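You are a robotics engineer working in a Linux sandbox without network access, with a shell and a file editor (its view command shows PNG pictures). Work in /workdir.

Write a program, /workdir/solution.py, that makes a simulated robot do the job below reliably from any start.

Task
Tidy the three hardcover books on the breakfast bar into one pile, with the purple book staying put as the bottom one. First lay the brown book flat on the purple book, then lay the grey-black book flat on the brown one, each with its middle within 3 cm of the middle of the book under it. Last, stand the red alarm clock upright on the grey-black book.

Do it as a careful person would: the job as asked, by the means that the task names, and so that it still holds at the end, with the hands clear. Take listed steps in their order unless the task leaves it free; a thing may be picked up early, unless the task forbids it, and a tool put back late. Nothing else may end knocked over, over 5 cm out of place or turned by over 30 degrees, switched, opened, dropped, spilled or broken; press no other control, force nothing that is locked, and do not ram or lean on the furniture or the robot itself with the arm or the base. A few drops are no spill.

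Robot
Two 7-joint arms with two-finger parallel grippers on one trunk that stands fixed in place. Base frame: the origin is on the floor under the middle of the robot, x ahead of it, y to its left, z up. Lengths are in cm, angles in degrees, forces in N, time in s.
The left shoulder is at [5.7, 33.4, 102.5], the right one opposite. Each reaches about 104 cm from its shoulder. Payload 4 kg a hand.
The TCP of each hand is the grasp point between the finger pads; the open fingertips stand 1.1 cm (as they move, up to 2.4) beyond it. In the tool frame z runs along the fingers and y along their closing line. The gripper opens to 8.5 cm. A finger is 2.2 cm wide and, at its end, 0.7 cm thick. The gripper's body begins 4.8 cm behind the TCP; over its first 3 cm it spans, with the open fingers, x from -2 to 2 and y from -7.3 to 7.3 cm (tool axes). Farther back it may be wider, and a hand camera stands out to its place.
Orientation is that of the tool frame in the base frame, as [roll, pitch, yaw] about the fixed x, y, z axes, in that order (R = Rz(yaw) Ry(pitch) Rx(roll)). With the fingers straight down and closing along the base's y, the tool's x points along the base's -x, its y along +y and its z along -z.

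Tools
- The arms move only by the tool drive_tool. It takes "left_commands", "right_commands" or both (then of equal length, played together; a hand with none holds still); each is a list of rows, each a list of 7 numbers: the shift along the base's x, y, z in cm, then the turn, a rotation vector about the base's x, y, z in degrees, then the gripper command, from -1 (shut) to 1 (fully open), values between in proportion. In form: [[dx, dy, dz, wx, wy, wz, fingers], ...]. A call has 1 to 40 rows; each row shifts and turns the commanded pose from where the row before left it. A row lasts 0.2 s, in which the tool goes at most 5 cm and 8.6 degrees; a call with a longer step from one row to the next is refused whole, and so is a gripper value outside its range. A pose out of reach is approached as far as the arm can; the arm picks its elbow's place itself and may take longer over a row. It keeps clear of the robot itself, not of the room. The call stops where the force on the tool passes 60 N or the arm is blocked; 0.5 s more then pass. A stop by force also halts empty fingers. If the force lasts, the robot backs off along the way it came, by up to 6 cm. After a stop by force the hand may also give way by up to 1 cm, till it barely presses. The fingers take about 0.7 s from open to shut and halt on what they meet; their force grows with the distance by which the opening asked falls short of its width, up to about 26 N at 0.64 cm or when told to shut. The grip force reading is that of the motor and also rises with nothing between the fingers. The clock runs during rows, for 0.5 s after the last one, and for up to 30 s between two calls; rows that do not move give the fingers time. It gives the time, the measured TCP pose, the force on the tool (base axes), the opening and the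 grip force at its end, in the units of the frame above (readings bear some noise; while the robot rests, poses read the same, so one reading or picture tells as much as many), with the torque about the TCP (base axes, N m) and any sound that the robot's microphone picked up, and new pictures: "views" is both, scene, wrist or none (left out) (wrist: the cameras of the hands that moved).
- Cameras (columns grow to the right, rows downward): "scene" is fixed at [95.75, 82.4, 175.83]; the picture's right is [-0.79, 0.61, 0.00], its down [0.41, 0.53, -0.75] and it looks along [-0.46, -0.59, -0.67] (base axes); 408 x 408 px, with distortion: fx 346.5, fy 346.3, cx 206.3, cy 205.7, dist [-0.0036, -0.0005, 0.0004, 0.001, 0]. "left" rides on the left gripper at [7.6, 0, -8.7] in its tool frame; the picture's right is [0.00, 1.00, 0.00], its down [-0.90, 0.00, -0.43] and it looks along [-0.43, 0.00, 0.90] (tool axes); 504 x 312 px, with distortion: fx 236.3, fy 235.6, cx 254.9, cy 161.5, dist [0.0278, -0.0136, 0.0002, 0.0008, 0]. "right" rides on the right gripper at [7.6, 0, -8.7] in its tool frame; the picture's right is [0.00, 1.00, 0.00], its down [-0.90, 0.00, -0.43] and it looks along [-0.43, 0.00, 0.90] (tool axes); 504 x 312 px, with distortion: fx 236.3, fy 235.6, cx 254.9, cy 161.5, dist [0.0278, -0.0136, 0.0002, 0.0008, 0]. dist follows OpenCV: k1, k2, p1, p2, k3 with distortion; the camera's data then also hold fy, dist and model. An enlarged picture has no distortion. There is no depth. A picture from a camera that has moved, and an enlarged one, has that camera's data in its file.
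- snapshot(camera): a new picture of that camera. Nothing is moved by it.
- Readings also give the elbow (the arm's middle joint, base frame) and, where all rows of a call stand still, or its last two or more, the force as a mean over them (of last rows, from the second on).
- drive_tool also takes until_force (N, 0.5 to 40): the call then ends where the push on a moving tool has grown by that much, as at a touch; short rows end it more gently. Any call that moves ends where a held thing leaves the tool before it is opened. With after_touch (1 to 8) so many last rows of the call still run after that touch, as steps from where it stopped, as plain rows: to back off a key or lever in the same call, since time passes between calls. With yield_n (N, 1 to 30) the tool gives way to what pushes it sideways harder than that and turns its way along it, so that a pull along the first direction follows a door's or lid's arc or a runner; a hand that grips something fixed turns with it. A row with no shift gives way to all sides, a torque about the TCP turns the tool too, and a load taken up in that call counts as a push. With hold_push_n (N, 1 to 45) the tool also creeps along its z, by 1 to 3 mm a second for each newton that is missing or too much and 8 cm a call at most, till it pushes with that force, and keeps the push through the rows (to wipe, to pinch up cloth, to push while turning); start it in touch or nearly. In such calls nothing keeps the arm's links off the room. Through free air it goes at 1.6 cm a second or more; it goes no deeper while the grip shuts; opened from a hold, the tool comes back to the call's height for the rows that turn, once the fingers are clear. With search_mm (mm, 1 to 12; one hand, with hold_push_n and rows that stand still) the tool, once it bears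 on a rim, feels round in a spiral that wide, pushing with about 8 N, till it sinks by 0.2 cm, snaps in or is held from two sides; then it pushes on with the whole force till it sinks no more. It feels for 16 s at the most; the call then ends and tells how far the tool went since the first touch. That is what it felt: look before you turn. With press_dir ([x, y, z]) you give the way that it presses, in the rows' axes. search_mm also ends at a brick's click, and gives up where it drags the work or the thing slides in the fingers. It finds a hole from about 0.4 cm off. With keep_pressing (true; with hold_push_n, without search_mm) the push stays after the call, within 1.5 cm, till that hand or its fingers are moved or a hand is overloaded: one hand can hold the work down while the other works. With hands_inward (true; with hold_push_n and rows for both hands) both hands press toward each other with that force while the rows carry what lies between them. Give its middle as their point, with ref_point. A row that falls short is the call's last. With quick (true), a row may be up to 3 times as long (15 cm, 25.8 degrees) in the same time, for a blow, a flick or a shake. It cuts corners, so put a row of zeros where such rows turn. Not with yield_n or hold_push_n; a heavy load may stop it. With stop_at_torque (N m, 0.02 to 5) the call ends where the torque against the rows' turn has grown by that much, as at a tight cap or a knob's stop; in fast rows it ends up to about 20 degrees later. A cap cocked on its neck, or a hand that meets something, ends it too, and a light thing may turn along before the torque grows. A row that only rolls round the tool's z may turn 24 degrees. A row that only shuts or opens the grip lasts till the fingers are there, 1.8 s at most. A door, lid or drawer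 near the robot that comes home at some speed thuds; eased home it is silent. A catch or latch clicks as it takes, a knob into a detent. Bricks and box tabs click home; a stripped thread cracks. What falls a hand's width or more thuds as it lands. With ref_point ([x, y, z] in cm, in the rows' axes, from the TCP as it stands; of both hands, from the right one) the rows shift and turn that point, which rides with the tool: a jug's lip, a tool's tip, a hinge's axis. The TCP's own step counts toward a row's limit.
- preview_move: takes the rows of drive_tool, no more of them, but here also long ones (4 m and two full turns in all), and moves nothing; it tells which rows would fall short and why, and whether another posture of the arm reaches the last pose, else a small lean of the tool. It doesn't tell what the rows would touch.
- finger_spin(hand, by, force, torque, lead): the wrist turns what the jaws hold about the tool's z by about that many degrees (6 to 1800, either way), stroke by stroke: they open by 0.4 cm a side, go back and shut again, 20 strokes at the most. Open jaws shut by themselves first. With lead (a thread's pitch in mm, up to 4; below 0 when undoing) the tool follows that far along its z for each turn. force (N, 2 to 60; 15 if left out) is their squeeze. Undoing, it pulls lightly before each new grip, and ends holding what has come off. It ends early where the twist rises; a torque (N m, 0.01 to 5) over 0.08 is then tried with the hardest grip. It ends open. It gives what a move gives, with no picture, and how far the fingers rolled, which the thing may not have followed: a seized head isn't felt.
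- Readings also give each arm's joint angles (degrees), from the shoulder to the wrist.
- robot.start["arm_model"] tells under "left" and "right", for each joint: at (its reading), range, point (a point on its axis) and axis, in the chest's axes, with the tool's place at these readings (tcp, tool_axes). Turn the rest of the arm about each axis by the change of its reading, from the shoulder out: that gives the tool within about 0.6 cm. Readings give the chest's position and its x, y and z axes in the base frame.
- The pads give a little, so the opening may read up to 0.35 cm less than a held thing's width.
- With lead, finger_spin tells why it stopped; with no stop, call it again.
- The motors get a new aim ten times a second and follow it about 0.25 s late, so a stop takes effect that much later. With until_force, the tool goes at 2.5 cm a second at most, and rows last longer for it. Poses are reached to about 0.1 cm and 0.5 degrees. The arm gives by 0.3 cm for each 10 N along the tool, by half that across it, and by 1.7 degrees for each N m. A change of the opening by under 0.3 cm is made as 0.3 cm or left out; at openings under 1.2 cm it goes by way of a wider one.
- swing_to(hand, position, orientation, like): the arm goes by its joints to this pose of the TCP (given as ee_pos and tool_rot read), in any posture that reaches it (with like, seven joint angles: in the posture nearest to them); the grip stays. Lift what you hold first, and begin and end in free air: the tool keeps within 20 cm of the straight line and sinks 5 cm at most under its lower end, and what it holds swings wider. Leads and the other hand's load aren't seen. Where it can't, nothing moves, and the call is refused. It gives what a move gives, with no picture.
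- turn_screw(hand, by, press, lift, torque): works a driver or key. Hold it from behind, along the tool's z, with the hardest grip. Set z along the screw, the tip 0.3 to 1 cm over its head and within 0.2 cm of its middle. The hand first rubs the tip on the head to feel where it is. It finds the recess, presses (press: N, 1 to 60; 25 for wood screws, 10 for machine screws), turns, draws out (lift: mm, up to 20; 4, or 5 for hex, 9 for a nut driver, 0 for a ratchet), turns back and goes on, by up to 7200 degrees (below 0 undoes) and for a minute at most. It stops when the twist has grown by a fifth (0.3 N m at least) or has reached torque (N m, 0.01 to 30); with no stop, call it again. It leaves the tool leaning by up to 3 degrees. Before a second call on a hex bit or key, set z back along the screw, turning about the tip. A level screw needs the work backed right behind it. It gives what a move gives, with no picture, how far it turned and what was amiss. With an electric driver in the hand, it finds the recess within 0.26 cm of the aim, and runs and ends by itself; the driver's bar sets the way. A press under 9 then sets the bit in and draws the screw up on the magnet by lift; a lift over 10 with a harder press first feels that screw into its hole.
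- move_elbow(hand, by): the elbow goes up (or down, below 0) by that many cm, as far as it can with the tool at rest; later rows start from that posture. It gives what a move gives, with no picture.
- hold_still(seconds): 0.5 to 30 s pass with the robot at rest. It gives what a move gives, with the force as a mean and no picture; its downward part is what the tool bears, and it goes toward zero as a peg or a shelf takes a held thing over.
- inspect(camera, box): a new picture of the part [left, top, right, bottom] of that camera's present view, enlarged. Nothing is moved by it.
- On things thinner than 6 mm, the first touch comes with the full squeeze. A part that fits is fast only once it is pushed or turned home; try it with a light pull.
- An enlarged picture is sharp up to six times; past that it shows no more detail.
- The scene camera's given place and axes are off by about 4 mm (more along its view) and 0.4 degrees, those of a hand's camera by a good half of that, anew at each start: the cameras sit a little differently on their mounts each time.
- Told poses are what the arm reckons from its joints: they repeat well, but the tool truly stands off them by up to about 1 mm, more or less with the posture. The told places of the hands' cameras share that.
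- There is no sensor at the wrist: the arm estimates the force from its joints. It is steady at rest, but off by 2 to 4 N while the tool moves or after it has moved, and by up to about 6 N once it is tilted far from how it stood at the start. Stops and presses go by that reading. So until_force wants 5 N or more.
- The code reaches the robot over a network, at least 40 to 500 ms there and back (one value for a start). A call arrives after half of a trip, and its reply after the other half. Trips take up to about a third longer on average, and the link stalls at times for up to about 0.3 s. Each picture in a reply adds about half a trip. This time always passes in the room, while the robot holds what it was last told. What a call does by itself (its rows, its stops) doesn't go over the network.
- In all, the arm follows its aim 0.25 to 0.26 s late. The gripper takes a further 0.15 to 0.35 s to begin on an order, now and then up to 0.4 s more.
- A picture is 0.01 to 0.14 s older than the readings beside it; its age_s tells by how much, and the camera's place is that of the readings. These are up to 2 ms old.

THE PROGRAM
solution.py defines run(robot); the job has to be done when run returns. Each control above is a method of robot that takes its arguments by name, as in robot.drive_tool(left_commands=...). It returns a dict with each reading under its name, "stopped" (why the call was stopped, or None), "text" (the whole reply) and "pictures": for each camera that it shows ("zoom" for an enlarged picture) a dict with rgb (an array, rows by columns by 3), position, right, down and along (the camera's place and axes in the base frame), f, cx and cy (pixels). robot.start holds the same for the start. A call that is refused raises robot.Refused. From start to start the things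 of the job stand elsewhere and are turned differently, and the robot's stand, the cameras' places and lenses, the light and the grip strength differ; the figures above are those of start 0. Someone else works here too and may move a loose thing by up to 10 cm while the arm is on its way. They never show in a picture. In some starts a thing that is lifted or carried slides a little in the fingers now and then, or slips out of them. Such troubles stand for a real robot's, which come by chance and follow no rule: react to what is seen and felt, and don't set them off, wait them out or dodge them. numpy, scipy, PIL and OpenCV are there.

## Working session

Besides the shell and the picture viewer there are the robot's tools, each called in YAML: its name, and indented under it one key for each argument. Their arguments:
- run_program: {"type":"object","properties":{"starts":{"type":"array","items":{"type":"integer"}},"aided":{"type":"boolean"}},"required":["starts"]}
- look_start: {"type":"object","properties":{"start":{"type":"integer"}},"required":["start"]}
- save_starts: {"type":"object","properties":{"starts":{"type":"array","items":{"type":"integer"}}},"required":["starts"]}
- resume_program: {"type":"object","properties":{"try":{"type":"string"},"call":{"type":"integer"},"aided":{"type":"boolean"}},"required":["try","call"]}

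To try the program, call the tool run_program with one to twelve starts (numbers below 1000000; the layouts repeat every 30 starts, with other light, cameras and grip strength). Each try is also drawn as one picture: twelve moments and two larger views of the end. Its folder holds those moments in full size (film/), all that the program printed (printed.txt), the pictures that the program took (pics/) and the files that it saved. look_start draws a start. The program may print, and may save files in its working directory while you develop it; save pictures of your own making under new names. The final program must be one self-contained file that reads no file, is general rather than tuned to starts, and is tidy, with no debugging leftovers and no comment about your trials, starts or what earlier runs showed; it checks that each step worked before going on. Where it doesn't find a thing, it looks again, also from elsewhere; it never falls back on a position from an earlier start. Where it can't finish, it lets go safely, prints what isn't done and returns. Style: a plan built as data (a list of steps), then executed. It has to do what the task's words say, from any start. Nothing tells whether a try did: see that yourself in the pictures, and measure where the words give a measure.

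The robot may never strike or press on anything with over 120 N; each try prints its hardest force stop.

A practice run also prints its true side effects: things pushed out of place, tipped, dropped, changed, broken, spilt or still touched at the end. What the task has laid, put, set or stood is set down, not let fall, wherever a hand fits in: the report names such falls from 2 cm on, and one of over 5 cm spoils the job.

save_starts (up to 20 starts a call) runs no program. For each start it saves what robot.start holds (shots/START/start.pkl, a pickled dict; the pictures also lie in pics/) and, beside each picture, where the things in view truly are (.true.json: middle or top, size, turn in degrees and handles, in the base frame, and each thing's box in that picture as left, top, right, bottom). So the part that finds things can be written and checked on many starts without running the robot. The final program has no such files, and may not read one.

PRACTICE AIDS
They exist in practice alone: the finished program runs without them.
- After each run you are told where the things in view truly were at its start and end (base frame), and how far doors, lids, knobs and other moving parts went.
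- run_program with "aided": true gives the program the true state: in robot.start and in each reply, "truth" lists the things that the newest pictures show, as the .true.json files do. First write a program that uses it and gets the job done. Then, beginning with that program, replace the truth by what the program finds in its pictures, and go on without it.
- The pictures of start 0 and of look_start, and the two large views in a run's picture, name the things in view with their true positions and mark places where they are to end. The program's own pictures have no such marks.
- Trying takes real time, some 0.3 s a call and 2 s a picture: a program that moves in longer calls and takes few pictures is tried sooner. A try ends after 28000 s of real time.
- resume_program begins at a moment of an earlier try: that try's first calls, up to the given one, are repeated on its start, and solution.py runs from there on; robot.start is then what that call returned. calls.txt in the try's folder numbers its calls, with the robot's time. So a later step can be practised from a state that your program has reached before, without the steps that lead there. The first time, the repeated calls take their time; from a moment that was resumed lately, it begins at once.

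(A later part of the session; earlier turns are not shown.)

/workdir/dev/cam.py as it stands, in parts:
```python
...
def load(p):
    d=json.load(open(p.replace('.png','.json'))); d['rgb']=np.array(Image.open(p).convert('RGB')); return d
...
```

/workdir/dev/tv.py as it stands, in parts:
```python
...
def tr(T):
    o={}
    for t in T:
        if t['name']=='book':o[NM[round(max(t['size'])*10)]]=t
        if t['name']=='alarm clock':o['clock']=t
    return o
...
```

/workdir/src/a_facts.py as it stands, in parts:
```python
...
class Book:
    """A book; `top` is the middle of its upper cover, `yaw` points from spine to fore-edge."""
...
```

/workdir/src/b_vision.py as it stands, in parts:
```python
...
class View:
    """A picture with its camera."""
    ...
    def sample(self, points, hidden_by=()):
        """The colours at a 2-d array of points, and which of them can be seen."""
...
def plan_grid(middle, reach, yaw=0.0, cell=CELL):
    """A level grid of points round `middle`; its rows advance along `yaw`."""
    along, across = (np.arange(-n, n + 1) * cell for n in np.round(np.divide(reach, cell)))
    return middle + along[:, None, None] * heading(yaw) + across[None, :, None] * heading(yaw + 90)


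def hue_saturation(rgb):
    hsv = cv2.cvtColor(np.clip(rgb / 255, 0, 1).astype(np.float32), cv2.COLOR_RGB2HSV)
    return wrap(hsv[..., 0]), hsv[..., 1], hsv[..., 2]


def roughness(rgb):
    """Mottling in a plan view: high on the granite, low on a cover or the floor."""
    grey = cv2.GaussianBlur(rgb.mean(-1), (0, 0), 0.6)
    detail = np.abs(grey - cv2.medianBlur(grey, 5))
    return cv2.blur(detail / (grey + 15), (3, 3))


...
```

```bash
cd /workdir; ls; ls src dev runs; cat src/a_facts.py; cat src/b_vision.py
```

```text
dev
pics
runs
shots
solution.py
src
start0
dev:
cam.py
e1.py
head.py
kin.py
mont.py
t1.py
tv.py

runs:
002_start0
003_start0
004_start0
005_start0
006_start0
007_start0
008_start1
009_start5
010_start0
010_start1
010_start2
010_start3
010_start4
010_start5
010_start6
010_start7
010_start8
010_start9

src:
a_facts.py
b_vision.py
"""Pile up the three books on the breakfast bar and stand the alarm clock on top.

The books are wider than the jaws, so a level hand takes each by the spine where
it overhangs the bar, lays it on the pile with the lower finger still in front
of the book below, and two fingertips then push it home.  The other hand looks
on from above.  The clock is carried by its handle.

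Lengths are in cm and angles in degrees, in the robot's base frame.
"""
from dataclasses import dataclass, replace

import cv2
import numpy as np
from scipy.optimize import least_squares, minimize
from scipy.spatial.transform import Rotation

# ---------------------------------------------------------------- the things

BAR_TOP = 91.5
BOOK_SIZE = {                    # spine to fore-edge, along the spine, thickness
    "purple": (15.5, 22.8, 2.9),
    "brown": (15.0, 22.0, 3.4),
    "grey-black": (13.6, 20.0, 3.2),
}
CLOCK_RADIUS = 4.9
CLOCK_MIDDLE = 6.45              # height of the dial's middle over the feet
CLOCK_HANDLE = 14.8              # height at which the handle is pinched
CLOCK_HEIGHT = 15.5
UP = np.array([0.0, 0.0, 1.0])


class Trouble(Exception):
    """A step did not go as meant."""


def heading(angle):
    """The level unit vector at this angle from the base's x."""
    return np.array([np.cos(np.radians(angle)), np.sin(np.radians(angle)), 0.0])


def wrap(angle, period=360.0):
    return (angle + period / 2) % period - period / 2


@dataclass
class Book:
    """A book; `top` is the middle of its upper cover, `yaw` points from spine to fore-edge."""
    name: str
    top: np.ndarray
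    yaw: float = 0.0
    roll: float = 0.0
    pitch: float = 0.0

    @property
    def size(self):
        return np.array(BOOK_SIZE[self.name])

    @property
    def axes(self):
        return Rotation.from_euler("xyz", [self.roll, self.pitch, self.yaw], degrees=True).as_matrix()

    def at(self, points):
        """Points given in the book's own axes, from `top`, in the base frame."""
        return self.top + np.asarray(points, float) @ self.axes.T

    def corners(self, grow=0.0):
        half = self.size / 2 + grow
        return self.at([[x * half[0], y * half[1], z] for z in (0, -self.size[2])
                        for x, y in ((-1, -1), (1, -1), (1, 1), (-1, 1))])


@dataclass
class Clock:
    """The upright clock; `foot` lies under its middle, `yaw` runs along its dial."""
    foot: np.ndarray
    yaw: float
    match: float = 0.0


@dataclass
class Edge:
    """The bar's front: a point of it and the direction that leads onto the bar."""
    point: np.ndarray
    yaw: float

    def inside(self, points):
        return (np.asarray(points) - self.point) @ heading(self.yaw)


# ---------------------------------------------------------------- seeing

CELL = 0.4                       # grain of the plan views


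class View:
    """A picture with its camera."""

    def __init__(self, picture, on_hand=True):
        self.rgb = picture["rgb"].astype(np.float32)
        self.position = np.array(picture["position"], float)
        self.axes = np.array([picture["right"], picture["down"], picture["along"]], float)
        self.focal = np.array([picture["f"], picture.get("fy", picture["f"])], float)
        self.centre = np.array([picture["cx"], picture["cy"]], float)
        self.dist = picture.get("dist", np.zeros(5))
        self.free = np.ones(self.rgb.shape[:2], np.uint8)
        if on_hand:              # the open fingers stand in the lower corners
            rows, cols = np.indices(self.free.shape)
            across = np.abs(cols - self.centre[0]) / self.focal[0]
            down = (rows - self.centre[1]) / self.focal[1]
            self.free[(across > 0.28) & (down > 0.11) & (down > 0.6 * across - 0.22)] = 0

    def project(self, points):
        local = (np.asarray(points, float) - self.position) @ self.axes.T
        depth = np.maximum(local[..., 2], 1e-3)
        x, y = np.clip(local[..., 0] / depth, -1.6, 1.6), np.clip(local[..., 1] / depth, -1.6, 1.6)
        k1, k2, p1, p2, k3 = self.dist
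        r2 = x * x + y * y
        radial = 1 + r2 * (k1 + r2 * (k2 + r2 * k3))
        bent = [x * radial + 2 * p1 * x * y + p2 * (r2 + 2 * x * x),
                y * radial + 2 * p2 * x * y + p1 * (r2 + 2 * y * y)]
        return np.stack(bent, -1) * self.focal + self.centre

    def sample(self, points, hidden_by=()):
        """The colours at a 2-d array of points, and which of them can be seen."""
        free = self.free.copy()
        for corners in hidden_by:
            cv2.fillConvexPoly(free, cv2.convexHull(self.project(corners).round().astype(np.int32)), 0)
        pixels = self.project(points).astype(np.float32)
        return (cv2.remap(self.rgb, pixels, None, cv2.INTER_LINEAR),
                cv2.remap(free, pixels, None, cv2.INTER_NEAREST) > 0)


def plan_grid(middle, reach, yaw=0.0, cell=CELL):
    """A level grid of points round `middle`; its rows advance along `yaw`."""
    along, across = (np.arange(-n, n + 1) * cell for n in np.round(np.divide(reach, cell)))
    return middle + along[:, None, None] * heading(yaw) + across[None, :, None] * heading(yaw + 90)


def hue_saturation(rgb):
    hsv = cv2.cvtColor(np.clip(rgb / 255, 0, 1).astype(np.float32), cv2.COLOR_RGB2HSV)
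    return wrap(hsv[..., 0]), hsv[..., 1], hsv[..., 2]


def roughness(rgb):
    """Mottling in a plan view: high on the granite, low on a cover or the floor."""
    grey = cv2.GaussianBlur(rgb.mean(-1), (0, 0), 0.6)
    detail = np.abs(grey - cv2.medianBlur(grey, 5))
    return cv2.blur(detail / (grey + 15), (3, 3))


def cover_colour(name, rgb):
    hue, saturation, value = hue_saturation(rgb)
    if name == "purple":
        return (hue > -115) & (hue < -50) & (saturation > 0.22) & (value > 0.15)
    if name == "brown":
        return (hue > 11) & (hue < 38) & (saturation > 0.38) & (value > 0.15)
    return saturation < 0.27


def cover_evidence(name, rgb):
    """Where a plan view looks like this book's cover."""
    smooth = roughness(rgb) < 0.012 if name == "grey-black" else roughness(rgb) < 0.03
    return cover_colour(name, rgb) & (smooth | (name == "purple"))


def search_book(view, guess, reach, turn, hidden_by=()):
    """The outline near `guess` that best holds the cover's colour, and how well it does."""
    width, length, _ = guess.size
    inner = (int(round(length / CELL)) | 1, int(round(width / CELL)) | 1)
    outer = (inner[0] + 12, inner[1] + 12)
    best = (-np.inf, guess, 0.0, 0.0)
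    for swing in np.arange(-turn, turn + 1, 5):
        grid = plan_grid(guess.top, np.add(reach, (width / 2 + 3, length / 2 + 3)), guess.yaw + swing)
        rgb, seen = view.sample(grid, hidden_by)
        cover = (cover_evidence(guess.name, rgb) & seen).astype(np.float32)
        held, visible, around = (cv2.boxFilter(image, -1, box, normalize=False) / np.prod(inner) for image, box in
                                 ((cover, inner), (seen.astype(np.float32), inner), (cover, outer)))
        offset = grid - guess.top
        score = 2 * held - visible - (around - held) - 0.002 * np.linalg.norm(offset, axis=-1) - 0.0005 * abs(swing)
        score[(np.abs(offset[..., :2]) > np.add(reach, CELL)).any(-1)] = -np.inf
        cell = np.unravel_index(score.argmax(), score.shape)
        if score[cell] > best[0]:
            best = (score[cell], replace(guess, top=grid[cell], yaw=guess.yaw + swing), held[cell], visible[cell])
    return best[1:]


def cover_border(view, book, hidden_by=()):
    """Points where the cover ends at its fore-edge and its two ends: rays, and which side they belong to."""
    half = book.size / 2
    outward = np.arange(-1.7, 1.7, 0.05)
    rays, sides = [], []
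    for axis, sign in ((0, 1), (1, 1), (1, -1)):
        along = np.arange(-half[1 - axis] + (0.8 if axis == 0 else 2.0), half[1 - axis] - 0.7, 0.6)
        local = np.zeros((len(along), len(outward), 3))
        local[..., axis] = sign * (half[axis] + outward)
        local[..., 1 - axis] = along[:, None]
        points = book.at(local)
        rgb, seen = view.sample(points, hidden_by)
        own = rgb[:, :12].mean(1, keepdims=True)
        change = np.linalg.norm(rgb - own, axis=-1) / (np.linalg.norm(own, axis=-1) + 40)
        slope = np.gradient(cv2.GaussianBlur(change, (7, 1), 0), axis=1)
        for k in np.flatnonzero(seen.all(1) & cover_colour(book.name, own)[:, 0] & (change.max(1) > 0.2)):
            first = np.argmax(change[k] > 0.16)
            if first > 12:
                rays.append(points[k, first - 3 + slope[k, first - 3:first + 6].argmax()] - view.position)
                sides.append((axis, sign))
    return np.reshape(rays, (-1, 3)), np.reshape(sides, (-1, 2)).astype(int)


def fit_book(views, book, hidden_by=(), free=(3, 3, 0.01, 8, 0.01, 0.01)):
    """Draw the outline onto the cover's border.  `free` is the leeway in x, y, z, yaw, roll and pitch."""
    def posed(start, change):
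        change = change * free
        return replace(start, top=start.top + change[:3], yaw=start.yaw + change[3],
                       roll=start.roll + change[4], pitch=start.pitch + change[5])

    def misses(change):
        trial = posed(book, change)
        found = [0.1 * change]
        for view, (rays, sides) in zip(views, borders):
            origin, rays = (view.position - trial.top) @ trial.axes, rays @ trial.axes
            hits = origin - rays * origin[2] / rays[:, 2:]
            found.append(hits[np.arange(len(hits)), sides[:, 0]] * sides[:, 1] - trial.size[sides[:, 0]] / 2)
        return np.concatenate(found)

    change = np.zeros(6)
    for _ in range(3):
        borders = [cover_border(view, posed(book, change), hidden_by) for view in views]
        change = least_squares(misses, change, loss="soft_l1", f_scale=0.1).x
    sides = np.concatenate([sides for _, sides in borders])
    close = np.abs(misses(change)[6:]) < 0.3
    support = [int((close & (sides == side).all(1)).sum()) for side in ((0, 1), (1, 1), (1, -1))]
    return posed(book, change), support


def find_edge(views, near, books):
    """The line near this point where the light floor gives way to the dark granite, or None."""
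    found = []
    for view in views:
        grid = plan_grid(np.array([near[0], view.position[1], BAR_TOP - 2]), (14, 42))
        rgb, seen = view.sample(grid, [book.corners(1.0) for book in books])
        stone = cv2.blur(roughness(rgb), (3, 7)) > 0.025
        light = cv2.GaussianBlur(rgb.mean(-1), (5, 1), 0)
        for column in range(0, grid.shape[1], 2):
            for row in range(8, grid.shape[0] - 9):
                before, after = light[row - 6:row - 1, column], light[row + 1:row + 8, column]
                if (seen[row - 6:row + 8, column].all() and stone[row + 5, column] and before.min() > 1.5 * np.median(after)
                        and light[row, column] < (np.median(before) + np.median(after)) / 2 <= light[row - 1, column]):
                    share = ((light[row - 1, column] - (np.median(before) + np.median(after)) / 2)
                             / (light[row - 1, column] - light[row, column]))
                    found.append(grid[row - 1, column] + [CELL * share, 0, 0])
                    break
    if len(found) < 20:
        return None
    x, y = np.array(found)[:, :2].T
    slopes = np.tan(np.radians(np.arange(-20, 20.1, 0.5)))
    offsets = x - slopes[:, None] * y
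    agree = np.abs(offsets[:, :, None] - offsets[:, None, :]) < 0.4
    inliers = agree[np.unravel_index(agree.sum(2).argmax(), offsets.shape)]
    if inliers.sum() < 20 or np.ptp(y[inliers]) < 25:
        return None
    slope, offset = np.polyfit(y[inliers], x[inliers], 1)
    return Edge(np.array([offset, 0.0, BAR_TOP]), -np.degrees(np.arctan(slope)))


def redness(rgb):
    hue, saturation, value = hue_saturation(rgb)
    return (hue > -22) & (hue < 9) & (saturation > 0.5) & (value > 0.13)


def clock_parts():
    """The red case, the dial and the two bells as point clouds round the dial's middle: x along the dial, y back."""
    turn = np.linspace(0, 2 * np.pi, 28, endpoint=False)

    def rings(profile):
        return np.vstack([np.c_[r * np.cos(turn), np.full_like(turn, y), r * np.sin(turn)] for y, r in profile])

    case = rings([(-2.5, 4.55), (-2.0, CLOCK_RADIUS), (1.5, CLOCK_RADIUS), (2.2, 4.4), (2.7, 2.0)])
    dial = rings([(-2.4, 3.9)])
    bell = rings([(5.4, 2.0), (6.1, 1.85), (6.7, 1.0)])[:, [0, 2, 1]] + [0, -0.3, 0]
    return case, dial, [Rotation.from_euler("y", lean, degrees=True).apply(bell) for lean in (-27, 27)]


CLOCK_CASE, CLOCK_DIAL, CLOCK_BELLS = clock_parts()


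def clock_match(view, red, middle, axes):
    """Overlap, from 0 to 1, of the red in a view with that of a clock so placed."""
    def outline(points):
        pixels = view.project(middle + points @ axes.T) - corner
        return cv2.convexHull((pixels * 32 + 8).round().astype(np.int32))

    corner, wanted, free = red
    drawn = np.zeros_like(wanted)
    cv2.fillConvexPoly(drawn, outline(CLOCK_CASE), 1, shift=4)
    towards = (view.position - middle) @ axes
    hidden = [bell for bell in CLOCK_BELLS if bell.mean(0) @ towards > -0.3 * np.linalg.norm(towards) * 6]
    for part in hidden + [CLOCK_DIAL] * int(towards[1] < -2.5):
        cv2.fillConvexPoly(drawn, outline(part), 0, shift=4)
    drawn &= free
    return np.count_nonzero(drawn & wanted) / max(np.count_nonzero(drawn | wanted), 1)


def red_patch(view, middle):
    """The red round a point in a view, at twice the picture's grain: its corner, the red, and what isn't covered."""
    centre = view.project(middle)
    radius = 11 * view.focal[0] / np.linalg.norm(middle - view.position)
    corner = centre - radius
    steps = np.arange(0, 2 * radius, 0.5, dtype=np.float32) - 0.25
    pixels = (np.stack(np.meshgrid(steps, steps), -1) + corner).astype(np.float32)
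    free = cv2.remap(view.free, pixels, None, cv2.INTER_NEAREST)
    red = redness(cv2.remap(view.rgb, pixels, None, cv2.INTER_LINEAR)).astype(np.uint8) & free
    count, labels, stats, _ = cv2.connectedComponentsWithStats(cv2.morphologyEx(red, cv2.MORPH_OPEN, np.ones((3, 3))))
    areas = stats[1:, cv2.CC_STAT_AREA]
    return corner, np.isin(labels, 1 + np.flatnonzero(areas >= 0.35 * areas.max(initial=0))).astype(np.uint8), free


def spot_red(view, near, reach):
    """The middle of the largest red thing near a point, at that point's height, or None."""
    grid = plan_grid(near, reach)
    rgb, seen = view.sample(grid)
    red = (redness(rgb) & seen).astype(np.float32)
    area = cv2.boxFilter(red, -1, (27, 27), normalize=False) * CELL ** 2
    cell = np.unravel_index(area.argmax(), area.shape)
    if area[cell] < 15:
        return None
    return grid[(red > 0) & (np.linalg.norm(grid - grid[cell], axis=-1) < 7)].mean(0)


def fit_clock(views, foot):
    """The upright clock near `foot` that best explains the red in these views."""
    patches = [red_patch(view, foot + CLOCK_MIDDLE * UP) for view in views]

    def mismatch(pose):
        middle = foot + [pose[0], pose[1], CLOCK_MIDDLE]
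        axes = Rotation.from_euler("z", pose[2] * 15, degrees=True).as_matrix()
        return 1 - np.mean([clock_match(view, red, middle, axes) for view, red in zip(views, patches)])

    def descend(start, step, calls):
        simplex = np.vstack([start, start + step * np.eye(3)])
        return minimize(mismatch, start, method="Nelder-Mead", options={"initial_simplex": simplex, "maxfev": calls})

    rough = sorted((descend(np.array([0.0, 0.0, turn]), 1.0, 30) for turn in range(0, 24, 2)), key=lambda r: r.fun)
    best = min((descend(result.x, 0.4, 70) for result in rough[:3]), key=lambda r: r.fun)
    return Clock(foot + [best.x[0], best.x[1], 0], wrap(best.x[2] * 15), 1 - best.fun)
```

```bash
cd /workdir; cat dev/tv.py; cat dev/kin.py; cat dev/head.py; cat dev/cam.py; cat dev/mont.py; cat solution.py
```

```text
import pickle,sys,time,glob
exec(open('/workdir/src/a_facts.py').read()+open('/workdir/src/b_vision.py').read())
np.set_printoptions(precision=2,suppress=True,linewidth=200)
NM={220:'brown',228:'purple',200:'grey-black'}
def tr(T):
    o={}
    for t in T:
        if t['name']=='book':o[NM[round(max(t['size'])*10)]]=t
        if t['name']=='alarm clock':o['clock']=t
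    return o
if __name__=='__main__':
  for i in range(10):
    o=pickle.load(open(f'/workdir/runs/010_start{i}/survey.pkl','rb')); T=tr(o[2][2]); V=[View(x[1],x[0]!='scene') for x in o]
    t0=time.time()
    for n,vs in(('purple',(0,1,3,4)),('brown',(0,3)),('grey-black',(1,4))):
        s=''
        for k in vs:
            g=Book(n,np.array([68,0,BAR_TOP+BOOK_SIZE[n][2]]))
            b,held,vis=search_book(V[k],g,(18,48),30)
            b,sup=fit_book([V[k]],b)
            s+=f"| {(b.top-T[n]['centre'])[:2]} {b.yaw:.1f} {held:.2f}/{vis:.2f} {sup}"
        print(i,n[:5],s)
    books=[Book(n,np.array(T[n]['centre'])+[0,0,BOOK_SIZE[n][2]/2]) for n in BOOK_SIZE]
    es=[find_edge([V[k]],books[0].top-[5,0,0],books) for k in(0,1,3,4)]
    print('   edge',[e and (round(e.point[0]-books[0].top[0],2),round(e.yaw,1)) for e in es],round(time.time()-t0,1))
import numpy as np, pickle
from scipy.spatial.transform import Rotation as Rot
def skew(a): return np.array([[0,-a[2],a[1]],[a[2],0,-a[0]],[-a[1],a[0],0]])
class Arm:
    def __init__(s,start,h):
        m=start['arm_model'][h]; C=np.array(start['chest axes'],float).T; c=np.array(start['chest position'])
        s.at=np.array(m['at']); s.lim=np.array(m['range'])
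        s.P=np.array(m['point'])@C.T+c; s.A=np.array(m['axis'])@C.T; s.A/=np.linalg.norm(s.A,axis=1)[:,None]
        s.tcp=C@np.array(m['tcp'])+c; s.R=C@np.array(m['tool_axes']).T
        s.K=[skew(a) for a in s.A]
    def fk(s,q):
        R=np.eye(3);t=np.zeros(3);P=[];A=[]
        for i in range(7):
            P.append(R@s.P[i]+t);A.append(R@s.A[i])
            th=np.radians(q[i]-s.at[i]);K=s.K[i]
            Ri=np.eye(3)+np.sin(th)*K+(1-np.cos(th))*K@K
            t=t+R@(s.P[i]-Ri@s.P[i]);R=R@Ri
        return R@s.tcp+t,R@s.R,np.array(P),np.array(A)
    def ik(s,p,R,q0,it=60,center=0.0):
        q=np.array(q0,float); mid=s.lim.mean(1); half=(s.lim[:,1]-s.lim[:,0])/2
        for k in range(it):
            t,T,P,A=s.fk(q)
            e=np.r_[p-t,30*Rot.from_matrix(R@T.T).as_rotvec()]
            J=np.vstack([np.cross(A,t-P).T,30*A.T])
            n=np.linalg.norm(e)
            if n>10:e*=10/n
            Ji=J.T@np.linalg.inv(J@J.T+1*np.eye(6))
            dq=np.degrees(Ji@e)
            if center and k<it-8:
                u=(q-mid)/half
                dq+=(np.eye(7)-Ji@J)@(-center*u**7)
            q=np.clip(q+dq,s.lim[:,0],s.lim[:,1])
            if n<0.02 and not center:break
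        return q,n
    def margin(s,q): return np.minimum(q-s.lim[:,0],s.lim[:,1]-q)
def tool(az,el,roll=0):
    # az: heading, el: degrees below the horizon; roll 0: camera on top; -90: camera to the left
    a,e=np.radians([az,el]); z=np.array([np.cos(a)*np.cos(e),np.sin(a)*np.cos(e),-np.sin(e)])
    y=np.array([-np.sin(a),np.cos(a),0]); x=np.cross(y,z)
    return np.c_[x,y,z]@Rot.from_euler('z',roll+180,degrees=True).as_matrix()
class B:
    def __init__(s,robot):
        s.robot=robot; s.r=robot.start; s.g={h:(1. if s.r[h+'_finger_gap']>8 else -1.) for h in('left','right')}
        s.truth=s.r.get('truth')
    def pose(s,h): return np.array(s.r[h+'_ee_pos'],float), Rot.from_euler('xyz',s.r[h+'_tool_rot'],degrees=True).as_matrix()
    def show(s,h,tag=''):
        r=s.r
        print(tag,h,'t',r['time'],r[h+'_ee_pos'],r[h+'_tool_rot'],'F',r[h+'_ft_force'],'T',r[h+'_torque'],'gap',r[h+'_finger_gap'],r[h+'_finger_force'],'q',r[h+'_joint angles'],'stop',r['stopped'])
        for l in r['text'].split('\n'):
            if not l.startswith(('left_','right_','chest','time')) and 'joints allow' not in l: print('     >>',l)
    def move(s,h,p=None,R=None,g=None,d=None,step=4.5,ang=8,tag='',**k):
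        p0,R0=s.pose(h)
        if d is not None:p=p0+np.array(d)
        p=p0 if p is None else np.array(p,float); R=R0 if R is None else R
        if g is not None:s.g[h]=g
        w=Rot.from_matrix(R@R0.T).as_rotvec(degrees=True); d=p-p0
        n=int(max(1,np.ceil(np.linalg.norm(d)/step),np.ceil(np.linalg.norm(w)/ang)))
        s.r=s.robot.drive_tool(**{h+'_commands':[[*map(float,d/n),*map(float,w/n),s.g[h]]]*n},**k)
        s.show(h,tag); 
        if k.get('views'): print('    truth',[(t['centre'],t.get('yaw'),t.get('tilt'),t['foot_top_z']) for t in s.r.get('truth',[]) if t['name'] in('book','alarm clock')])
    def swing(s,h,p,R,like=None):
        k={} if like is None else {'like':[float(x) for x in like]}
        s.r=s.robot.swing_to(hand=h,position=[float(x) for x in p],orientation=[float(x) for x in Rot.from_matrix(R).as_euler('xyz',degrees=True)],**k)
        s.show(h,'swing')
    def look(s):
        r=s.robot.snapshot(camera='scene'); out={}
        for t in r['truth']:
            if t['name']=='alarm clock': out['clock']=t
            if t['name']=='book': out[{220:'brown',228:'purple',200:'grey'}[round(max(t['size'])*10)]]=t
        print('   look',{k:(t['centre'],t.get('tilt'),t['foot_top_z']) for k,t in out.items()})
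        return {k:np.array(t['centre']) for k,t in out.items()}
    def unroll(s,h):
        a=Arm(s.robot.start,h); q=s.r[h+'_joint angles']; t,T,P,A=a.fk(q)
        w=-np.sign(q[6])*A[6]*180
        s.r=s.robot.drive_tool(**{h+'_commands':[[0,0,0,*map(float,w/22),1]]*22}); s.show(h,'unroll')
    def aim(s,h,target,az,el,dist,roll=0,**k):
        # camera looks at target from dist
        R=tool(az,el,roll); c=np.array(target)-dist*(R@[-.43+.25,0,.9+.12]); s.move(h,c-R@[7.6,0,-8.7],R,**k)
import numpy as np, json, cv2
from PIL import Image
def load(p):
    d=json.load(open(p.replace('.png','.json'))); d['rgb']=np.array(Image.open(p).convert('RGB')); return d
def proj(c,P):
    Q=(np.asarray(P,float)-c['position'])@np.array([c['right'],c['down'],c['along']]).T
    x=Q[...,0]/Q[...,2];y=Q[...,1]/Q[...,2]
    k1,k2,p1,p2,k3=c.get('dist',np.zeros(5));r2=x*x+y*y;k=1+k1*r2+k2*r2**2+k3*r2**3
    xd=x*k+2*p1*x*y+p2*(r2+2*x*x);yd=y*k+p1*(r2+2*y*y)+2*p2*x*y
    return np.stack([c['f']*xd+c['cx'],c.get('fy',c['f'])*yd+c['cy']],-1)
def top(c,z,x0,x1,y0,y1,s=10):
    X,Y=np.meshgrid(np.arange(x1,x0,-1/s),np.arange(y1,y0,-1/s),indexing='ij')
    uv=proj(c,np.stack([X,Y,np.full_like(X,z)],-1)).astype(np.float32)
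    return cv2.remap(c['rgb'],uv[...,0],uv[...,1],cv2.INTER_CUBIC)
import sys
from PIL import Image, ImageDraw
def mont(files,out,cols=3,scale=1.0):
    ims=[Image.open(f).convert('RGB') for f in files]
    ims=[i.resize((int(i.width*scale),int(i.height*scale)),Image.LANCZOS) for i in ims]
    w=max(i.width for i in ims);h=max(i.height for i in ims)
    W=Image.new('RGB',(w*min(cols,len(ims)),h*((len(ims)+cols-1)//cols)))
    for k,(i,f) in enumerate(zip(ims,files)):
        ImageDraw.Draw(i).text((3,3),'/'.join(f.split('/')[-3:]).replace('pics/',''),fill=(0,255,255))
        W.paste(i,(w*(k%cols),h*(k//cols)))
    W.save(out)
if __name__=='__main__':
    mont(sys.argv[3:],'/tmp/a.png',int(sys.argv[1]),float(sys.argv[2]))
import numpy as np, pickle
from scipy.spatial.transform import Rotation as Rot
def skew(a): return np.array([[0,-a[2],a[1]],[a[2],0,-a[0]],[-a[1],a[0],0]])
class Arm:
    def __init__(s,start,h):
        m=start['arm_model'][h]; C=np.array(start['chest axes'],float).T; c=np.array(start['chest position'])
        s.at=np.array(m['at']); s.lim=np.array(m['range'])
        s.P=np.array(m['point'])@C.T+c; s.A=np.array(m['axis'])@C.T; s.A/=np.linalg.norm(s.A,axis=1)[:,None]
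        s.tcp=C@np.array(m['tcp'])+c; s.R=C@np.array(m['tool_axes']).T
        s.K=[skew(a) for a in s.A]
    def fk(s,q):
        R=np.eye(3);t=np.zeros(3);P=[];A=[]
        for i in range(7):
            P.append(R@s.P[i]+t);A.append(R@s.A[i])
            th=np.radians(q[i]-s.at[i]);K=s.K[i]
            Ri=np.eye(3)+np.sin(th)*K+(1-np.cos(th))*K@K
            t=t+R@(s.P[i]-Ri@s.P[i]);R=R@Ri
        return R@s.tcp+t,R@s.R,np.array(P),np.array(A)
    def ik(s,p,R,q0,it=60,center=0.0):
        q=np.array(q0,float); mid=s.lim.mean(1); half=(s.lim[:,1]-s.lim[:,0])/2
        for k in range(it):
            t,T,P,A=s.fk(q)
            e=np.r_[p-t,30*Rot.from_matrix(R@T.T).as_rotvec()]
            J=np.vstack([np.cross(A,t-P).T,30*A.T])
            n=np.linalg.norm(e)
            if n>10:e*=10/n
            Ji=J.T@np.linalg.inv(J@J.T+1*np.eye(6))
            dq=np.degrees(Ji@e)
            if center and k<it-8:
                u=(q-mid)/half
                dq+=(np.eye(7)-Ji@J)@(-center*u**7)
            q=np.clip(q+dq,s.lim[:,0],s.lim[:,1])
            if n<0.02 and not center:break
        return q,n
    def margin(s,q): return np.minimum(q-s.lim[:,0],s.lim[:,1]-q)
def tool(az,el,roll=0):
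    # az: heading, el: degrees below the horizon; roll 0: camera on top; -90: camera to the left
    a,e=np.radians([az,el]); z=np.array([np.cos(a)*np.cos(e),np.sin(a)*np.cos(e),-np.sin(e)])
    y=np.array([-np.sin(a),np.cos(a),0]); x=np.cross(y,z)
    return np.c_[x,y,z]@Rot.from_euler('z',roll+180,degrees=True).as_matrix()
class B:
    def __init__(s,robot):
        s.robot=robot; s.r=robot.start; s.g={h:(1. if s.r[h+'_finger_gap']>8 else -1.) for h in('left','right')}
        s.truth=s.r.get('truth')
    def pose(s,h): return np.array(s.r[h+'_ee_pos'],float), Rot.from_euler('xyz',s.r[h+'_tool_rot'],degrees=True).as_matrix()
    def show(s,h,tag=''):
        r=s.r
        print(tag,h,'t',r['time'],r[h+'_ee_pos'],r[h+'_tool_rot'],'F',r[h+'_ft_force'],'T',r[h+'_torque'],'gap',r[h+'_finger_gap'],r[h+'_finger_force'],'q',r[h+'_joint angles'],'stop',r['stopped'])
        for l in r['text'].split('\n'):
            if not l.startswith(('left_','right_','chest','time')) and 'joints allow' not in l: print('     >>',l)
    def move(s,h,p=None,R=None,g=None,d=None,step=4.5,ang=8,tag='',**k):
        p0,R0=s.pose(h)
        if d is not None:p=p0+np.array(d)
        p=p0 if p is None else np.array(p,float); R=R0 if R is None else R
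        if g is not None:s.g[h]=g
        w=Rot.from_matrix(R@R0.T).as_rotvec(degrees=True); d=p-p0
        n=int(max(1,np.ceil(np.linalg.norm(d)/step),np.ceil(np.linalg.norm(w)/ang)))
        s.r=s.robot.drive_tool(**{h+'_commands':[[*map(float,d/n),*map(float,w/n),s.g[h]]]*n},**k)
        s.show(h,tag); 
        if k.get('views'): print('    truth',[(t['centre'],t.get('yaw'),t.get('tilt'),t['foot_top_z']) for t in s.r.get('truth',[]) if t['name'] in('book','alarm clock')])
    def swing(s,h,p,R,like=None):
        k={} if like is None else {'like':[float(x) for x in like]}
        s.r=s.robot.swing_to(hand=h,position=[float(x) for x in p],orientation=[float(x) for x in Rot.from_matrix(R).as_euler('xyz',degrees=True)],**k)
        s.show(h,'swing')
    def look(s):
        r=s.robot.snapshot(camera='scene'); out={}
        for t in r['truth']:
            if t['name']=='alarm clock': out['clock']=t
            if t['name']=='book': out[{220:'brown',228:'purple',200:'grey'}[round(max(t['size'])*10)]]=t
        print('   look',{k:(t['centre'],t.get('tilt'),t['foot_top_z']) for k,t in out.items()})
        return {k:np.array(t['centre']) for k,t in out.items()}
    def unroll(s,h):
        a=Arm(s.robot.start,h); q=s.r[h+'_joint angles']; t,T,P,A=a.fk(q)
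        w=-np.sign(q[6])*A[6]*180
        s.r=s.robot.drive_tool(**{h+'_commands':[[0,0,0,*map(float,w/22),1]]*22}); s.show(h,'unroll')
    def aim(s,h,target,az,el,dist,roll=0,**k):
        # camera looks at target from dist
        R=tool(az,el,roll); c=np.array(target)-dist*(R@[-.43+.25,0,.9+.12]); s.move(h,c-R@[7.6,0,-8.7],R,**k)
import json
def run(robot):
    b=B(robot); b.show=lambda *a:None
    cmd={}
    for h in('left','right'):
        a=Arm(robot.start,h); q=b.r[h+'_joint angles']; t,T,P,A=a.fk(q)
        w=-np.sign(q[6])*T[:,2]*np.sign(A[6]@T[:,2])*180
        cmd[h+'_commands']=[[0,0,0,*map(float,w/10),1]]*10
    b.r=robot.drive_tool(**cmd); print(b.r['text'])
    b.move('left',[54,22,126],tool(0,52));b.move('right',[54,-22,126],tool(0,52))
    out=[]
    for c in('left','right','scene'):
        r=robot.snapshot(camera=c); out.append((c,r['pictures'][c],r['truth']))
    T=[t for t in out[-1][2] if t['name']=='book']; e=np.mean([t['centre'][0] for t in T])-5; y=np.mean([t['centre'][1] for t in T])
    b.move('left',[e-3,y+20,124],tool(0,60));b.move('right',[e-3,y-20,124],tool(0,60))
    for c in('left','right'):
        r=robot.snapshot(camera=c); out.append((c,r['pictures'][c],r['truth']))
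    ck=[t for t in out[2][2] if t['name']=='alarm clock'][0]['centre']
    h='left' if ck[1]>0 else 'right'; o='right' if h=='left' else 'left'
    b.move(o,[40,45 if o=='left' else -45,124])
    b.aim(h,ck,-15 if h=='left' else 15,50,28)
    r=robot.snapshot(camera=h); out.append((h,r['pictures'][h],r['truth']))
    pickle.dump(out,open('survey.pkl','wb'))
```

View /workdir/start0/pics/000_scene.png

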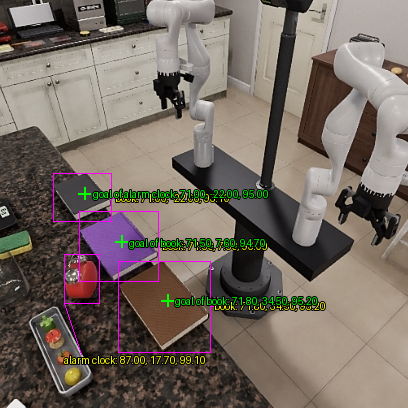

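```bash
cd /workdir; ls runs/010_start0/pics runs/010_start1/pics; cat > /tmp/m.py <<'E'
import pickle,numpy as np
from PIL import Image
W=Image.new('RGB',(504*3,312*4))
for k,i in enumerate([0,1,2,3]):
    o=pickle.load(open(f'/workdir/runs/010_start{i}/survey.pkl','rb'))
    for j,m in enumerate([1,4,5]):
        W.paste(Image.fromarray(o[m][1]['rgb']),(504*j,312*k))
W.save('/tmp/a.png')
E
python3 /tmp/m.py
```

```text
runs/010_start0/pics:
000_left.json
000_left.png
000_right.json
000_right.png
000_scene.json
000_scene.png
005_left.json
005_left.png
006_right.json
006_right.png
007_scene.json
007_scene.png
010_left.json
010_left.png
011_right.json
011_right.png
015_left.json
015_left.png

runs/010_start1/pics:
000_left.json
000_left.png
000_right.json
000_right.png
000_scene.json
000_scene.png
005_left.json
005_left.png
006_right.json
006_right.png
007_scene.json
007_scene.png
010_left.json
010_left.png
011_right.json
011_right.png
015_left.json
015_left.png
```

View /tmp/a.png

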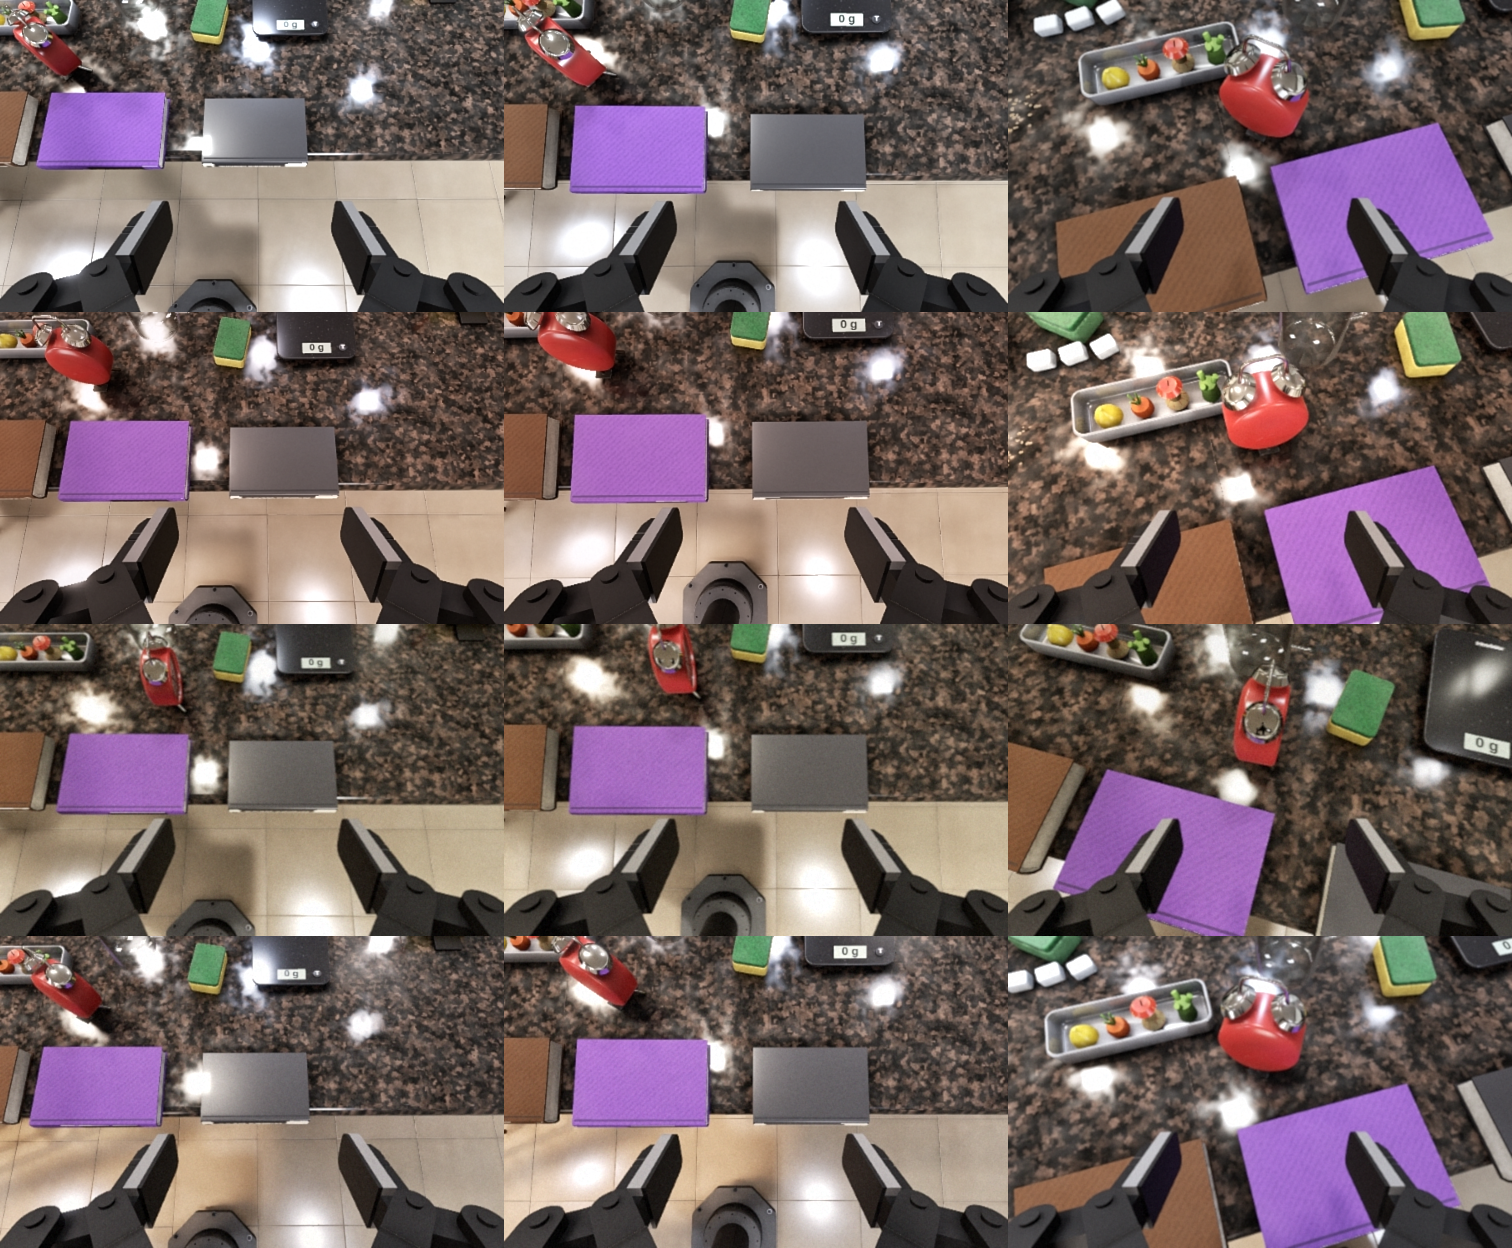

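```bash
cd /workdir; cat > /tmp/m.py <<'E'
import sys; sys.path.insert(0,'/workdir/dev')
from tv import *
from PIL import Image
rows=[]
for i in [0,1,2,3,5,7]:
    o=pickle.load(open(f'/workdir/runs/010_start{i}/survey.pkl','rb')); T=tr(o[2][2])
    ims=[]
    for k in (1,4):
        v=View(o[k][1]); g=plan_grid(np.array([68,-10,94.7]),(22,40))[::-1,::-1]
        rgb,seen=v.sample(np.ascontiguousarray(g))
        h,s,val=hue_saturation(rgb); r=roughness(rgb)
        ims+=[rgb,np.repeat(np.clip(r/0.03,0,1)[...,None]*255,3,2),np.repeat(np.clip(s/0.5,0,1)[...,None]*255,3,2)]
        b=Book('grey-black',np.array(T['grey-black']['centre'])+[0,0,1.6]); c,_=v.sample(plan_grid(b.top,(5,8)))
        print(i,k,np.percentile(hue_saturation(c)[1],[5,50,95]),np.percentile(roughness(c),[5,50,95])*100,np.percentile(hue_saturation(c)[2],[5,50,95]))
    rows.append(np.hstack(ims))
Image.fromarray(np.vstack(rows).astype(np.uint8)).resize((1206*4//3,666*4//3)).save('/tmp/a.png')
E
python3 /tmp/m.py
```

```text
0 1 [0.02 0.06 0.09] [0.   0.12 0.45] [0.44 0.53 0.72]
0 4 [0.04 0.06 0.07] [0.08 0.18 0.36] [0.41 0.43 0.49]
1 1 [0.1  0.12 0.14] [0.01 0.18 0.45] [0.39 0.42 0.54]
1 4 [0.11 0.12 0.14] [0.1  0.21 0.37] [0.4  0.42 0.48]
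2 1 [0.07 0.1  0.12] [0.18 0.51 0.89] [0.37 0.4  0.52]
2 4 [0.08 0.1  0.12] [0.27 0.51 0.83] [0.37 0.39 0.45]
3 1 [0.03 0.05 0.07] [0.05 0.35 0.82] [0.39 0.5  0.79]
3 4 [0.03 0.04 0.06] [0.22 0.46 0.73] [0.38 0.41 0.52]
5 1 [0.02 0.03 0.05] [0.06 0.35 0.67] [0.32 0.36 0.55]
5 4 [0.02 0.03 0.05] [0.19 0.43 0.7 ] [0.31 0.33 0.38]
7 1 [0.05 0.07 0.1 ] [0.16 0.46 0.81] [0.35 0.39 0.52]
7 4 [0.05 0.07 0.09] [0.26 0.52 0.88] [0.34 0.36 0.44]
```

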